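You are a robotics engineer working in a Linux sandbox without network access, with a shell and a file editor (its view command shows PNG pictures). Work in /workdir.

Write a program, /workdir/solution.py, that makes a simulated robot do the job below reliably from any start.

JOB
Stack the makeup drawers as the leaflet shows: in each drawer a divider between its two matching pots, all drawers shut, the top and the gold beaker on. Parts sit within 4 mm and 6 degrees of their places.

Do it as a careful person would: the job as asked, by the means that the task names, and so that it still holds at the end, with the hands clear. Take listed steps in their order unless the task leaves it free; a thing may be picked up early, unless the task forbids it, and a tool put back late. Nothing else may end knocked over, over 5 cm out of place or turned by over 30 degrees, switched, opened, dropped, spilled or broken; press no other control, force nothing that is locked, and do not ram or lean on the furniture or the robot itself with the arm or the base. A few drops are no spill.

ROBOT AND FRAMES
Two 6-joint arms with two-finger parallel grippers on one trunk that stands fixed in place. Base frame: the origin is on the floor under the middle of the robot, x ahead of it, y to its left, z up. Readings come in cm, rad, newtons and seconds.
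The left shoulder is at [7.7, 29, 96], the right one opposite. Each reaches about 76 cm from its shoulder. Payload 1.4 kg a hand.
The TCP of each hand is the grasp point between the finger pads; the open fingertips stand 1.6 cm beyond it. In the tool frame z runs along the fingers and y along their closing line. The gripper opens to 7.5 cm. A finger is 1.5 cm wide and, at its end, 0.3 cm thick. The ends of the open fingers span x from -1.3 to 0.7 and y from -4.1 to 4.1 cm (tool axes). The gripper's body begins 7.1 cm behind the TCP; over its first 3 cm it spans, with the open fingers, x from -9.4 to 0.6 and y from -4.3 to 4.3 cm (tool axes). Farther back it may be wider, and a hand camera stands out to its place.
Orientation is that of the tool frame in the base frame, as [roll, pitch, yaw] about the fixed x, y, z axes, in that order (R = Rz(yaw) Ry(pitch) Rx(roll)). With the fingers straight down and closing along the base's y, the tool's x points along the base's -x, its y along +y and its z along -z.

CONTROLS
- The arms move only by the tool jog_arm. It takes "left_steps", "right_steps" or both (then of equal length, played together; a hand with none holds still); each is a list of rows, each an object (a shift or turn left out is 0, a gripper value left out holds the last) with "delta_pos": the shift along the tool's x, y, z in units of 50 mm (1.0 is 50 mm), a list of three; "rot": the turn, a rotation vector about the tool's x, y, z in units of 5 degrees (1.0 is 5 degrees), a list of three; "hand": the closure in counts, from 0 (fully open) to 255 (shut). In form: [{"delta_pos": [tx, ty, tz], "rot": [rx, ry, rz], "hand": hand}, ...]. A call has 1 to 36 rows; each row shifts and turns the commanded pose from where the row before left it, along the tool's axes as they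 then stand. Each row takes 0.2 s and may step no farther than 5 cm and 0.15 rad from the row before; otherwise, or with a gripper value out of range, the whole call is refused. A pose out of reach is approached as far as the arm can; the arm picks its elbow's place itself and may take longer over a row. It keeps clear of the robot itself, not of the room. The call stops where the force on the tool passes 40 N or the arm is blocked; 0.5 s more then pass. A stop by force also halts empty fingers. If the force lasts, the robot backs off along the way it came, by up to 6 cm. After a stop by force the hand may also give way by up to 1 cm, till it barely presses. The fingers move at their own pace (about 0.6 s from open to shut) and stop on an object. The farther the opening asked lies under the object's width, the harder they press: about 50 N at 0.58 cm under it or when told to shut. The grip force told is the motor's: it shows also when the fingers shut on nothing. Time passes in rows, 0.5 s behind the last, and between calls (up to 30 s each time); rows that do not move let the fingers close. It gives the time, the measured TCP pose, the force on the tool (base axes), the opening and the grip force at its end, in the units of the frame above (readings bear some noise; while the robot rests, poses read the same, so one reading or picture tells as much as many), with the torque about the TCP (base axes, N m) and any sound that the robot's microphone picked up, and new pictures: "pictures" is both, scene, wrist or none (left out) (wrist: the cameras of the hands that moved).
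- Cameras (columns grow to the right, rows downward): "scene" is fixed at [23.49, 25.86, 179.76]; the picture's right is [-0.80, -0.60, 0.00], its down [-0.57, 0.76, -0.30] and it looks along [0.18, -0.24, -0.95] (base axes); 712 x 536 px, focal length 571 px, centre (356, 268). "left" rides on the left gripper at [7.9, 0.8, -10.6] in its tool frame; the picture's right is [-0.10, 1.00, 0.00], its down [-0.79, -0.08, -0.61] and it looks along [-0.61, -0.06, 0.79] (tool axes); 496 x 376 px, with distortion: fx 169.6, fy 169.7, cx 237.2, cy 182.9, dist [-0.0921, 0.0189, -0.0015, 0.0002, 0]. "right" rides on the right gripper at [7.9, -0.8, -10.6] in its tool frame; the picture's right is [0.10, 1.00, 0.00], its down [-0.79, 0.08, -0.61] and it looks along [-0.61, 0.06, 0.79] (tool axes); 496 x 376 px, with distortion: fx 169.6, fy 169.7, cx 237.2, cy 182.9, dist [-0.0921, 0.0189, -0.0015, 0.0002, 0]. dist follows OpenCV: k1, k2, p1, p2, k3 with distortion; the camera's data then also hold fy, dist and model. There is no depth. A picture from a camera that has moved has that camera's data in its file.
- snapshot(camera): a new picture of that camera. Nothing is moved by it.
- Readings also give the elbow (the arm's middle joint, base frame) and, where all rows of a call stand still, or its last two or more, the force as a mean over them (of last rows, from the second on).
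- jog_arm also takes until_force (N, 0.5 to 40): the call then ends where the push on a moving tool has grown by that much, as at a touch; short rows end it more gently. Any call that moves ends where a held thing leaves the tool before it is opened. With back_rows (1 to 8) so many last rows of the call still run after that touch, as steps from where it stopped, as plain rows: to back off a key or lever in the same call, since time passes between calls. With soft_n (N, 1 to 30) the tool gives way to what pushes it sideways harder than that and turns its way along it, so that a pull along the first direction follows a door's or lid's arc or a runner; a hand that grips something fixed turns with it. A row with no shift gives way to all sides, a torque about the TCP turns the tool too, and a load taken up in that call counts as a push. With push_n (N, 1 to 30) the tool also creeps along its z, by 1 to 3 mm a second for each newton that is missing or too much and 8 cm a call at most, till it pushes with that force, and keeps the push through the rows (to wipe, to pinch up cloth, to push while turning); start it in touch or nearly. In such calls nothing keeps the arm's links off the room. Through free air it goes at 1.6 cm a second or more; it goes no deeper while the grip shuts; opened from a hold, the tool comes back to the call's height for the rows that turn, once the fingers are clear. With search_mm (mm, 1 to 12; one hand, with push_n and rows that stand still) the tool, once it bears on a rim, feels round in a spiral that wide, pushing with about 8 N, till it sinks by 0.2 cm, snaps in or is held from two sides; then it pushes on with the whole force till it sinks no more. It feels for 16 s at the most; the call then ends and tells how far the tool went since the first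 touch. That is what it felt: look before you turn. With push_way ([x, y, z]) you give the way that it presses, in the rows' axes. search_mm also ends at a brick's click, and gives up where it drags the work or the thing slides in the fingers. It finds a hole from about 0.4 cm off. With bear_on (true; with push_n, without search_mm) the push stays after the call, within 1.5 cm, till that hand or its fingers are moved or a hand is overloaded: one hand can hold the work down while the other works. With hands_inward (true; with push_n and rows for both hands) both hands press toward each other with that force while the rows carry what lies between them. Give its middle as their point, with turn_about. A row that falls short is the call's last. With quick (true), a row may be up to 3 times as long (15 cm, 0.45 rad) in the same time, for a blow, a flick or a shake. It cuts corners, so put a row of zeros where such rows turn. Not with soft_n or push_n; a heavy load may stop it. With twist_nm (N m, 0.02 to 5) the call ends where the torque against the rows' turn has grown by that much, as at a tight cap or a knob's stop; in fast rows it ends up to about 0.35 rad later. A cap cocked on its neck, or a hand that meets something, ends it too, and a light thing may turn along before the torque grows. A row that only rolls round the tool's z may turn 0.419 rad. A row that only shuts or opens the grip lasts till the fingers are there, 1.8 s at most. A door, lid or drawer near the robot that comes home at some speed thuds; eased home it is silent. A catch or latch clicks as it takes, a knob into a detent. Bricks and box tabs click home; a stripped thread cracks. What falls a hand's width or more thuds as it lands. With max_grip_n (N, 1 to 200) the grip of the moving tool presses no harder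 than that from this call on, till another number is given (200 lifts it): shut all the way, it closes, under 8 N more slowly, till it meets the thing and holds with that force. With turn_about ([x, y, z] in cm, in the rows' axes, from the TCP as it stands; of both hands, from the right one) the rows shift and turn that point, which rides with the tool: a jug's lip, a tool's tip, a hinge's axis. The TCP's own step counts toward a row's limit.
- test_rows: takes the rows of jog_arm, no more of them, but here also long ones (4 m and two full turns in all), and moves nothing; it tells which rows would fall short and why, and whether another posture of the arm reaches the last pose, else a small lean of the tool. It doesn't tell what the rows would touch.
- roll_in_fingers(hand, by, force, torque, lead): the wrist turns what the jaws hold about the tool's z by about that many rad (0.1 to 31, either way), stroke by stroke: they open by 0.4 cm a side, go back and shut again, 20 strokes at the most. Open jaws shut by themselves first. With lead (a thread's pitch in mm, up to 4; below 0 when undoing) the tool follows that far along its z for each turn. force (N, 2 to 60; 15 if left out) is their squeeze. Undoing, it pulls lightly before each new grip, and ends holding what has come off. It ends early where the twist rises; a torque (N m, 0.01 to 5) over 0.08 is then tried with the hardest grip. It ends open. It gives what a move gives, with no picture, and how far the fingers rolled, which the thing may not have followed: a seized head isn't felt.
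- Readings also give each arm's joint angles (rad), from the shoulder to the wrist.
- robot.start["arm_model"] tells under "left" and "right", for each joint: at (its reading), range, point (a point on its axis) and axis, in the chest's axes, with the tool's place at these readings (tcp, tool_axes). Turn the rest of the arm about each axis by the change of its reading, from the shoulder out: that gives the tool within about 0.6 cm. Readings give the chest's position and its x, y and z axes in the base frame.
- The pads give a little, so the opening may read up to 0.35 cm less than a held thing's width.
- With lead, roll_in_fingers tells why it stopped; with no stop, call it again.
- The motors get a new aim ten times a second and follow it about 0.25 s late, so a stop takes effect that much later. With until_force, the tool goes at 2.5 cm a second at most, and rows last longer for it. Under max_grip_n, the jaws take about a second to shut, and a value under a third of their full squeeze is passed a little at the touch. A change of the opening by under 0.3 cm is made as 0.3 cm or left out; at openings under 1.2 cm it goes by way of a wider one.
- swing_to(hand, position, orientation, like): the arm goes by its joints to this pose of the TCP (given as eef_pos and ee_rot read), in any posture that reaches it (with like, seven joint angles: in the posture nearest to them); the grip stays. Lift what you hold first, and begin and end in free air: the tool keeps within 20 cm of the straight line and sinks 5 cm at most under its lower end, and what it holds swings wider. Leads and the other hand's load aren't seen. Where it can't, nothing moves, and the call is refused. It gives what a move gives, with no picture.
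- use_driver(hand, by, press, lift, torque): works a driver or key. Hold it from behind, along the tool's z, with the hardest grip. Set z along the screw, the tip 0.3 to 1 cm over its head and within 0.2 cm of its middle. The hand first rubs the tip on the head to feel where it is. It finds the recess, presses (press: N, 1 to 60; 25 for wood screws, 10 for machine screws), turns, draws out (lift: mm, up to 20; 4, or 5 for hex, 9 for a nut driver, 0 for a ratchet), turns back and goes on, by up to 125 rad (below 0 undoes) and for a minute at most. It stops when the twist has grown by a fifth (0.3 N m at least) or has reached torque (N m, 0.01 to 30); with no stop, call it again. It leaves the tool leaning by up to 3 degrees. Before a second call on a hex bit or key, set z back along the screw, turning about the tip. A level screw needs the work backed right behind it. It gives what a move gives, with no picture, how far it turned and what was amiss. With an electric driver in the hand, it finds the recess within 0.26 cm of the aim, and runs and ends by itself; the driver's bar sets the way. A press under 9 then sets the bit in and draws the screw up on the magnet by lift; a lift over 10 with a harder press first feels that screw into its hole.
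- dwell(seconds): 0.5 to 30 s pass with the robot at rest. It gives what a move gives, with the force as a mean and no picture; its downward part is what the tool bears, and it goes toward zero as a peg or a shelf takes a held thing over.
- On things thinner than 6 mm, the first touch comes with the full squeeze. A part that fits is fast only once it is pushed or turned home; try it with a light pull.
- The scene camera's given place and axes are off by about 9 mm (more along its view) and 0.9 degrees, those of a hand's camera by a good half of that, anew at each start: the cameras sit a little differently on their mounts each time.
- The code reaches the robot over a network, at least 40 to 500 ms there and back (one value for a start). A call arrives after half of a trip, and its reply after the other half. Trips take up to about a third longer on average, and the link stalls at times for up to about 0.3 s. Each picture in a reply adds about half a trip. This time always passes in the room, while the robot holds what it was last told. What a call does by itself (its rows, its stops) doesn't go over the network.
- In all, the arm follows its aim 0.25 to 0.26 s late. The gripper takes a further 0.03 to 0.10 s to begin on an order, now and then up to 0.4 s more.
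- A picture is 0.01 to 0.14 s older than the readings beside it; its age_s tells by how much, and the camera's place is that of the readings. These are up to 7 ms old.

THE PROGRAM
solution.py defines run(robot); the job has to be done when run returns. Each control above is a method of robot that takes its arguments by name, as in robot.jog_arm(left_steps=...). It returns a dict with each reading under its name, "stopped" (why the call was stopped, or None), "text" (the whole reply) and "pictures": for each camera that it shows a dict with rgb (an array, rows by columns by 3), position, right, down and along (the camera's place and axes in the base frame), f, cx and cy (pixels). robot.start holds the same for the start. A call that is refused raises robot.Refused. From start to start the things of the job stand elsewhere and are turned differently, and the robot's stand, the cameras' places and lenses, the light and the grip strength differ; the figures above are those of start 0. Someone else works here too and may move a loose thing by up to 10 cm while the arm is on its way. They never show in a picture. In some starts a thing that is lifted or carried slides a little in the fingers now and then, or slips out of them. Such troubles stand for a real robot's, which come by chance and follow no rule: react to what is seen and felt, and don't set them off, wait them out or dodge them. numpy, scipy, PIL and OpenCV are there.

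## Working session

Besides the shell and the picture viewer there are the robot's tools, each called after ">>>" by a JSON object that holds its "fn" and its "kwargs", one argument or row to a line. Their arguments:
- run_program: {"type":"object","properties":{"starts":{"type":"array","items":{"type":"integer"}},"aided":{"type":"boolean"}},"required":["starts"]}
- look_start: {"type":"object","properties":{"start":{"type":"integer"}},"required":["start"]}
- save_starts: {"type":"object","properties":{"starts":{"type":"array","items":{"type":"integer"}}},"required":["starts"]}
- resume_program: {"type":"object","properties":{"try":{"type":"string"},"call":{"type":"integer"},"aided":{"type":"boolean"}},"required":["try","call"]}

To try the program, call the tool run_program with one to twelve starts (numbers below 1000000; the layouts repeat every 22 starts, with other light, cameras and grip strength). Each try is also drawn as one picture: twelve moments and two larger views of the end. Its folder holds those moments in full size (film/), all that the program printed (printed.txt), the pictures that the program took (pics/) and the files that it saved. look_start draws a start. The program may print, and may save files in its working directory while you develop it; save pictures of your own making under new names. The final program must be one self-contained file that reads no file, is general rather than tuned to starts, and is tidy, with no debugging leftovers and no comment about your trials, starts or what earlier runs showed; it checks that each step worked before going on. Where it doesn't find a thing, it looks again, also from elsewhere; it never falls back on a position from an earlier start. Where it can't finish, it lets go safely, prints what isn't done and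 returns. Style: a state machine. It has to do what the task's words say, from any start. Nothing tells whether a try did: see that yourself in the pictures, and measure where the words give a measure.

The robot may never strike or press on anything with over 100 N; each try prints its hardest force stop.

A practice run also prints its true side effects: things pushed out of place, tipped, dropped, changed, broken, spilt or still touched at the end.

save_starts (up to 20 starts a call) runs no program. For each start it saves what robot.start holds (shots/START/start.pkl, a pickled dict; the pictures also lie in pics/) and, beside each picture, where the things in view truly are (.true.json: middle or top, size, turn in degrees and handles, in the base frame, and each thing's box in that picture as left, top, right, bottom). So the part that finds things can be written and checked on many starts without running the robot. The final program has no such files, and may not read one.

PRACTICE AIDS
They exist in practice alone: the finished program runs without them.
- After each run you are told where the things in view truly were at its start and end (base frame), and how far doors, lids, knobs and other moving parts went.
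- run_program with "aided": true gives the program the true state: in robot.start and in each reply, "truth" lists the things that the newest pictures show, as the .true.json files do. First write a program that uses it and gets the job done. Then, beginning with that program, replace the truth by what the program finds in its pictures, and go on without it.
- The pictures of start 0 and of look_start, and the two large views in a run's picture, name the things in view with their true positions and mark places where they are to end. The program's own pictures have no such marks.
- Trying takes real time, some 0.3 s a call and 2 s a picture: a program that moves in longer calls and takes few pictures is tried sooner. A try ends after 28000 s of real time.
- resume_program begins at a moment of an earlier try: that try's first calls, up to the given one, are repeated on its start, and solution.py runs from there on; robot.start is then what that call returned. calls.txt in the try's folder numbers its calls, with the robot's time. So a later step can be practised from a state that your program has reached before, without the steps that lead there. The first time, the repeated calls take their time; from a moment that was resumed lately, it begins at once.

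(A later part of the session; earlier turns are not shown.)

```bash
cd /workdir; ls; ls runs | tail -30; cat dev/build.sh
```

```text
dev
pics
runs
shots
solution.py
src
start0
tmp
030_start203
030_start204
030_start205
030_start206
030_start207
031_start207
032_start208
032_start209
032_start210
032_start211
032_start212
032_start213
032_start214
032_start215
032_start216
032_start217
032_start218
032_start219
033_start4400
033_start4401
033_start4402
033_start4403
033_start4404
033_start4405
033_start4406
033_start4407
033_start4408
033_start4409
033_start4410
034_start4407
#!/bin/bash
# build.sh            -> final program;  build.sh dev [stop_after] [state.pkl] -> with the logging harness
cd /workdir; cat src/*.py > solution.py
if [ "$1" = dev ]; then echo "DROPS = '$DROPS'.split()" >> solution.py; cat dev/harness.py >> solution.py; echo "STOP_AFTER = ${2:-99}; RESUME = '${3}'" >> solution.py; fi
python -c "import solution"
```

```bash
cd /workdir; cat src/f_job.py
```

```text
# ---------------------------------------------------------------------------------- the job

MOST_SETBACKS = 12
MOST_MISSES = 5
MOST_GLANCES = 4
MOST_LOOKS = 16
SURVEY_POINTS = TABLE_GRID.reshape(*GRID_SHAPE, 3)[::10, ::10].reshape(-1, 3)


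def misplacement(part, place):
    """How far the corners of a part's foot are beside their places, and how high above them."""
    offsets = carry(inverse(place) @ part.pose, part.shape.foot) - part.shape.foot
    beside = offsets.mean(0, keepdims=True) if part.shape.turns == ROUND else offsets
    return length(beside[:, :2]).max(), offsets[:, 2]


class Job:
    """The state machine. Each state is a method that returns the next one."""

    def __init__(self, robot):
        self.robot, self.world, self.steps = robot, World(robot), leaflet()
        self.planner = Planner(self.world, self.steps)
        self.step = self.plan = self.way = self.busy = self.empty_sag = None
        self.setbacks, self.fewest_undone, self.misses = 0, np.inf, []
        self.ending = False

    def run(self, state):
        while state:
            try:
                state = state()
            except (Stopped, self.robot.Refused):
                state = self.recover

    def undone(self):
        return [step for step in self.steps if not step.done]

    def candidates(self):
        spare = [part for part in self.world.parts if part.name == self.step.name and not part.seated]
        return [self.step.part] if self.step.part else spare

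    # Moves that end with a look

    def watch(self, arm, goals, **options):
        reply = arm.follow(goals, look=True, **options)
        if arm.held and not self.gripping():
            raise Stopped('the hand is empty')
        return self.world.look(arm, reply)

    def travel(self, arm, goal, **options):
        if self.busy not in (None, arm):
            self.park(self.busy)
        self.busy = arm
        return self.watch(arm, self.planner.path(arm, goal), learn=0.7, **options)

    def adjust(self, arm, goal, step=1.0, **options):
        if length(to_twist(inverse(arm.tool) @ goal) / spread(12, 35)) > 1:
            raise Stopped('too far for a straight move')
        return self.watch(arm, line(arm.tool, goal, step, 0.05 * step), **options)

    def rise(self, arm, height, **options):
        return self.adjust(arm, arm.highest(arm.tool, height), step=0.5, **options)

    def gripping(self):
        return max(self.plan.width - 0.45, 0.1) < self.plan.arm.opening < self.plan.width + 0.3

    def park(self, arm, **options):
        side = np.sign(arm.linkage.foot[1])
        goal = facing_down((20, 37 * side, 96), 25 * side, 12)
        reply = arm.follow(self.planner.path(arm, goal, 4), learn=0.7, **options)
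        self.busy = None
        return reply

    # Searching

    def search_scene(self):
        if self.busy:
            self.park(self.busy)
        view = self.world.view(self.robot.snapshot(camera='scene'), 'scene')
        self.world.find_mat(view, self.world.scene_camera()[0])
        for part in self.world.parts:
            if not part.found:
                self.world.search(view, self.world.scene_camera, part)

    def search_in(self, arm, view, parts, wanted):
        for part in parts:
            if part.doubtful:
                self.world.search(view, arm.camera, part, anywhere=part in wanted)

    def search_table(self, wanted, fewest_looks=0):
        """Looks at the wanted parts from near, and at more and more of the mat while any of them is missing."""
        self.search_scene()
        unseen, visited, looks = SURVEY_POINTS, [], dict.fromkeys(wanted, 0)
        while len(visited) < MOST_LOOKS:
            unseen = unseen[self.world.near_mat(unseen, 4)]
            unclear = [part for part in wanted if part.doubtful and looks[part] < 2]
            suspects, thorough = [part for part in unclear if part.found], len(visited) >= fewest_looks
            points = np.vstack([part.pose[:3, 3] + 2 * Z for part in suspects] + [unseen])
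            lookout = self.planner.lookout(points, np.r_[[1] * len(suspects), [0.04] * len(unseen)], visited)
            if not lookout or thorough and not unclear:
                return
            arm, tool, shown = lookout
            view, _ = self.travel(arm, tool, opening=FULL_OPENING)
            self.world.find_mat(view, arm.camera()[0], NEAR)
            self.search_in(arm, view, self.world.parts, wanted if thorough else ())
            unseen, visited = unseen[~shown[len(suspects):]], visited + [tool[:3, 3]]
            for part in itertools.compress(suspects, shown):
                looks[part] += 1
                if looks[part] == 2 and part.found and part.merit < SURE_MATCH:
                    part.mirages.append(part.pose[:3, 3])
                    part.forget()
            if not all(part.found for part in suspects):
                looks.update({part: 0 for part in suspects if not part.found})
                self.search_scene()

    def sight_part(self, move, goal, **options):
        """Moves, and finds the planned part anew. Tells whether it is where it was thought to be."""
        arm, part = self.plan.arm, self.plan.part
        expected, part.merit = part.pose, 0.0
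        view, _ = move(arm, goal, **options)
        self.search_in(arm, view, [other for other in self.world.parts if other is part or not other.found], [part])
        if part.merit < GOOD_MATCH:
            return False
        angle, like = yaw_of(inverse(part.pose) @ expected), 2 * np.pi / part.shape.turns
        part.relabel(angle if part.shape.turns == ROUND else like * round(angle / like))
        return length(to_twist(inverse(expected) @ part.pose) / spread(1.5, 10)) < 1

    def tower_seen(self, merits):
        return any((merits.get(step.part) or 0) > SURE_MATCH for step in self.steps if step.done)

    def base_strayed(self):
        """Whether the base has been moved off its site while it was still empty."""
        return self.step is self.steps[1] and misplacement(self.world.base, self.planner.site)[0] > 3

    # Where the part is to go

    @property
    def onto_mat(self):
        return self.plan.spot is not None or not self.step.support

    def target(self):
        return self.planner.goal(self.step) if self.plan.spot is None else self.plan.spot

    def tool_for(self, offset):
        """The tool pose that holds the part at an offset from its target."""
        return self.target() @ offset @ inverse(self.plan.part.relative)

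    def hovering(self):
        return self.tool_for(raised(self.step.landing, self.step.hover))

    def offset(self):
        """The part's pose as seen from its target."""
        return inverse(self.target()) @ self.plan.part.pose

    def misplacement(self, offset=np.eye(4)):
        return misplacement(self.plan.part, self.target() @ offset)

    def home(self):
        """Whether the part is in its seat."""
        beside, heights = misplacement(self.plan.part, self.planner.goal(self.step))
        return beside < self.step.leeway and -1 < heights.mean() and heights.max() < self.step.headroom

    def steer(self, offset, tolerance):
        """Brings the part to an offset from its target by sight."""
        for attempt in range(5):
            self.adjust(self.plan.arm, self.tool_for(offset), step=0.5)
            beside, heights = self.misplacement(offset)
            if self.plan.arm.borne or beside < tolerance + 0.02 * attempt and np.abs(heights).max() < 0.35:
                break

    def sink(self, offsets, circle, pace):
        """Lowers the part through offsets from its target, circling a little so that it finds its way in."""
        way = [raised(offsets[0], (self.offset() - offsets[0])[2, 3])]
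        for offset in offsets:
            way += line(way[-1], offset, pace, pace / 4)
        rows = np.arange(len(way))
        radii, angles = circle * np.minimum(np.minimum(rows, rows[::-1]) / 2, 1), rows * np.pi / 3 + len(self.misses)
        twists = radii[:, None] * np.c_[np.cos(angles), np.sin(angles), np.zeros((len(rows), 3)), np.sin(0.6 * angles)]
        twists *= (1, 0.3 if self.step.kind == 'divider' else 1, 0, 0, 0, 0.06)
        self.watch(self.plan.arm, self.tool_for(np.array(way) @ from_twist(twists))[1:], learn=0)
        return self.misplacement()[1].max()

    # States

    def survey(self):
        for arm in self.world.arms:
            self.world.find_fingers(arm, self.robot.start)
            self.world.find_fingers(arm, self.park(arm, opening=FULL_OPENING, look=True))
        self.search_table(self.world.parts, fewest_looks=8)
        return self.next_step if self.world.base.found and self.planner.choose_site() else self.give_up

    def next_step(self):
        undone = self.undone()
        if not undone:
            return self.finish
        if len(undone) < self.fewest_undone:
            self.setbacks, self.fewest_undone = 0, len(undone)
        if undone[0].kind in ('frame', 'top'):
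            drawer = [step for step in self.steps if step.done and step.kind == 'drawer'][-1]
            drawer.part.seated = misplacement(drawer.part, self.planner.goal(drawer))[0] < drawer.leeway
        return self.choose_grip

    def choose_grip(self):
        if self.setbacks > MOST_SETBACKS:
            return self.give_up
        if self.base_strayed():
            self.world.base.seated = False
        self.step = self.undone()[0]
        if not self.step.support and self.setbacks and self.world.base.found:
            self.planner.choose_site()
        parts = [part for part in self.candidates() if part.found]
        self.plan = self.planner.transfer(self.step, parts) if parts else None
        if not self.plan:
            return self.find_again
        self.plan.part.relabel(self.plan.relabel)
        self.plan.origin = self.plan.part.pose
        return self.approach

    def find_again(self):
        self.setbacks += 3
        for part in self.candidates():
            part.lose_sight()
        self.search_table(self.candidates())
        return self.choose_grip

    def approach(self):
        arm, part, grip = self.plan.arm, self.plan.part, self.plan.grip
        part.doubt(spread((0.3, 0.3, 0), np.array([0, 0, 2])) + self.world.racked(part, part.pose) * LEAN)
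        there = self.sight_part(self.travel, raised(part.pose @ grip, PICK_LIFT),
                                opening=self.planner.opening(part, self.plan.width))
        merits = [part.merit]
        while there and len(merits) < 5:
            above = raised(part.pose @ grip, 3.4)
            if merits[1:] and length(to_twist(inverse(above) @ arm.tool) / spread((0.3, 0.25, 0.6), 2.5)) < 1:
                break
            there = self.sight_part(self.adjust, above)
            merits.append(part.merit)
        if max(merits) < SURE_MATCH or part.merit < GOOD_MATCH:
            self.planner.failed_picks[arm].append(self.plan.origin @ grip)
            return self.find_again
        if not there:
            self.setbacks += 0.5
            return self.choose_grip
        stacked = part.kind in ('frame', 'top') and part.holder is self.world.base
        return self.check if stacked and self.home() else self.grasp

    def grasp(self):
        arm, part, grip = self.plan.arm, self.plan.part, self.plan.grip
        for _ in range(3):
            self.adjust(arm, part.pose @ grip, step=0.6, learn=0.15)
            if part.merit < NO_MATCH:
                self.setbacks += 1
                self.rise(arm, 4)
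                return self.choose_grip
            error = to_twist(inverse(arm.tool) @ part.pose @ grip)
            if length(error / spread(1.5, 15)) > 1:
                return self.recover
            if length(error / spread((0.3, 0.2, 0.3), 2.5)) < 1:
                break
        else:
            return self.recover
        arm.grip(0, max_grip_n=self.plan.squeeze)
        if not self.gripping():
            arm.grip(self.planner.opening(part, self.plan.width))
            self.rise(arm, 4)
            return self.find_again
        # The pads centre the part between them, and leave its place along them as it is.
        error = to_twist(inverse(arm.tool) @ part.pose @ grip)
        part.put(arm.tool @ from_twist(error * (1, 0, 1, 0, 1, 0)) @ inverse(grip), np.zeros(6), arm)
        part.doubt(spread((0.1, 0.07, 0.1), 1), grip)
        arm.held = self.step.part = part
        part.fell_from, self.empty_sag, self.misses = None, arm.sag, []
        beside, heights = self.misplacement()
        if self.step.kind == 'drawer' and not self.onto_mat and beside < 4 and heights.max() < self.step.headroom:
            return self.slide_shut
        return self.lift

    def lift(self):
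        arm = self.plan.arm
        height = arm.tool[2, 3] + 3.5
        for _ in range(2):
            if arm.tool[2, 3] < height - 1.2:
                self.rise(arm, height - arm.tool[2, 3], learn=0.85)
        return self.bring

    def bring(self):
        arm = self.plan.arm
        if self.onto_mat:
            self.travel(arm, self.tool_for(shift(z=2)))
            return self.stand_on_mat
        if self.base_strayed() or not self.planner.can_seat(arm, self.step):
            return self.set_aside
        self.world.base.doubt(spread((0.1, 0.1, 0), np.array([0, 0, 0.5])))
        _, merits = self.travel(arm, arm.highest(self.hovering(), arm.held.shape.sway, 0.06))
        return self.line_up if self.tower_seen(merits) else self.find_tower

    def set_aside(self):
        """Takes the load to a free spot on the mat, where it can be gripped anew."""
        self.setbacks += 2
        self.plan.spot = self.planner.spot_for_load(self.plan.arm, self.plan.origin)
        return self.let_go if self.plan.spot is None else self.bring

    def find_tower(self):
        """Looks past the load from other places."""
        arm, base, visited = self.plan.arm, self.world.base, []
        self.setbacks += 1
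        view, _ = self.rise(arm, 1)
        while len(visited) < MOST_GLANCES:
            goal = self.planner.glance(arm, view, self.hovering(), visited)
            if goal is None:
                break
            visited.append(goal[:3, 3])
            view, merits = self.travel(arm, goal)
            if not self.tower_seen(merits):
                base.doubt(spread((0.7, 0.7, 0), np.array([0, 0, 4])))
                merits = self.world.observe(view, arm.camera)
            if self.tower_seen(merits):
                self.travel(arm, self.hovering())
                return self.line_up
            base.merit = 0.0
            if self.world.search(view, arm.camera, base) and self.setbacks <= MOST_SETBACKS:
                return self.bring
        return self.set_aside

    def stand_on_mat(self):
        self.adjust(self.plan.arm, self.tool_for(shift(z=0.9)), step=0.5)
        self.sink([shift(z=-0.6)], 0, 0.15)
        return self.release

    def line_up(self):
        arm = self.plan.arm
        self.way = max(self.step.ways_in(self.misses), key=lambda way: arm.angles_for(self.tool_for(way))[1].min())
        if self.planner.can_seat(arm, self.step):
            self.steer(self.way[0], 0.13)
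            if self.step.kind in ('frame', 'top', 'beaker'):
                self.steer(raised(self.way[0], -0.5), 0.07)
        if self.planner.can_seat(arm, self.step):
            return self.enter
        self.rise(arm, 2)
        return self.set_aside

    def enter(self):
        slotted = self.step.kind == 'divider'
        circle = 0.1 + 0.025 * len(self.misses) if slotted else 0.04 * len(self.misses[1:])
        inside = self.sink(self.way[1:], circle, 0.09) < 0.8 * self.step.mouth
        if inside and slotted:
            inside = self.sink([raised(self.step.landing, 0.8)], 0.03, 0.2) < 1.6
        return self.seat if inside else self.back_out

    def seat(self):
        step = self.step
        for _ in range(3 * (step.kind == 'pot')):
            self.steer(shift(z=0.4), 0.08)
            self.sink([shift(z=-0.05)], 0, 0.1)
            if self.misplacement()[0] < 0.16:
                break
        for press in (0.3, 0.8, 1.5):
            if self.misplacement()[1].max() < step.headroom / 2:
                break
            self.sink([raised(step.landing, -press)], 0.08 * press, 0.25)
        if self.misplacement()[1].max() > step.headroom:
            return self.back_out
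        return self.slide_shut if step.kind == 'drawer' else self.release

    def slide_shut(self):
        for press in (0.15, 0.35):
            self.adjust(self.plan.arm, self.tool_for(shift(0, press, -0.05)), step=0.15, learn=0)
            if self.offset()[1, 3] > -0.1:
                break
        return self.release

    def back_out(self):
        self.misses.append(self.offset())
        self.rise(self.plan.arm, self.step.mouth + 1.0 - self.misplacement()[1].min(), learn=0)
        if len(self.misses) < MOST_MISSES:
            return self.line_up
        self.planner.shun(self.step, self.plan.grip)
        below = self.step.support.part
        if self.step.kind in ('drawer', 'beaker') and below is not self.world.base:
            # The part below is still empty, and may have been knocked off its pins.
            below.seated = False
            below.doubt(spread((0.8, 0.8, 0.3), 4))
        return self.set_aside

    def release(self):
        arm, part = self.plan.arm, self.plan.part
        resting = part.pose
        arm.held, arm.sag = None, self.empty_sag
        if self.onto_mat:
            self.world.lay(part, resting, 0.3, 2)
        else:
            part.put(resting, spread(0.12, 1.2), self.world.base)
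        arm.grip(self.plan.width + 1.1)
        part.merit = 0.0
        self.rise(arm, 4, learn=0.7)
        return self.finish if self.ending else self.check

    def check(self):
        step, part = self.step, self.plan.part
        if part.merit < SURE_MATCH:
            part.doubt(spread(0.5, 4))
            self.rise(self.plan.arm, 2)
        if part.merit < GOOD_MATCH:
            return self.find_again
        if self.plan.spot is not None or step.support and not self.home():
            self.setbacks += 1
            return self.choose_grip
        if step.support:
            part.put(self.target(), spread((0.03, 0.008, 0.02), np.array([0.1, 0.1, 0.2])), self.world.base)
        part.seated = True
        return self.next_step

    def recover(self):
        """Backs off after a stop or a failed grip, and goes on from what the hand still holds."""
        arm = self.busy
        self.setbacks += 1
        if arm and arm.held and not self.gripping():
            return self.find_dropped
        if self.setbacks > MOST_SETBACKS + 4:
            return self.let_go if arm and arm.held else self.report
        if arm:
            self.rise(arm, 4, learn=0)
        if self.ending or self.setbacks > MOST_SETBACKS:
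            return self.give_up
        if not (arm and arm.held):
            if self.plan:
                self.planner.failed_picks[self.plan.arm].append(self.plan.origin @ self.plan.grip)
            return self.choose_grip if self.step else self.survey
        if self.onto_mat and self.misplacement()[0] < 6:
            self.planner.blocked_spots.append((arm.held.shape, self.target()))
            return self.set_aside
        return self.bring

    def find_dropped(self):
        arm, part = self.plan.arm, self.plan.part
        arm.held, arm.sag, part.fell_from = None, self.empty_sag, part.pose
        part.forget()
        view, _ = self.rise(arm, 5, opening=self.plan.width + 1.1)
        if not self.onto_mat:
            merit, T = self.world.best_match(view, arm.camera()[0], part, [self.target()])
            if merit > SURE_MATCH and length((T - self.target())[:3, 3]) < 1.5:
                part.put(T, spread(0.12, 1.2), self.world.base)
                return self.check
        if not self.world.search(view, arm.camera, part, anywhere=True):
            self.world.lay(part, part.fell_from, 1, 5)
        if part.doubtful:
            self.search_table([part])
        return self.choose_grip

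    def give_up(self):
        self.ending = True
        return self.set_aside if self.busy and self.busy.held else self.finish

    def let_go(self):
        """The last resort: lowers the load until it is borne, and opens the hand."""
        arm, self.ending = self.plan.arm, True
        part, arm.held = arm.held, None
        try:
            arm.play(line(arm.aim, raised(arm.aim, MAT_TOP - 1 - part.pose[2, 3]), 0.5), until_force=6)
        except Stopped:
            pass
        part.forget()
        arm.grip(self.plan.width + 1.1)
        self.rise(arm, 5)
        return self.finish

    def finish(self):
        self.ending = True
        if self.busy:
            self.park(self.busy)
        return self.report

    def report(self):
        if self.undone():
            print('Not done:', ', '.join(map(str, self.undone())))


def run(robot):
    job = Job(robot)
    job.run(job.survey)
```

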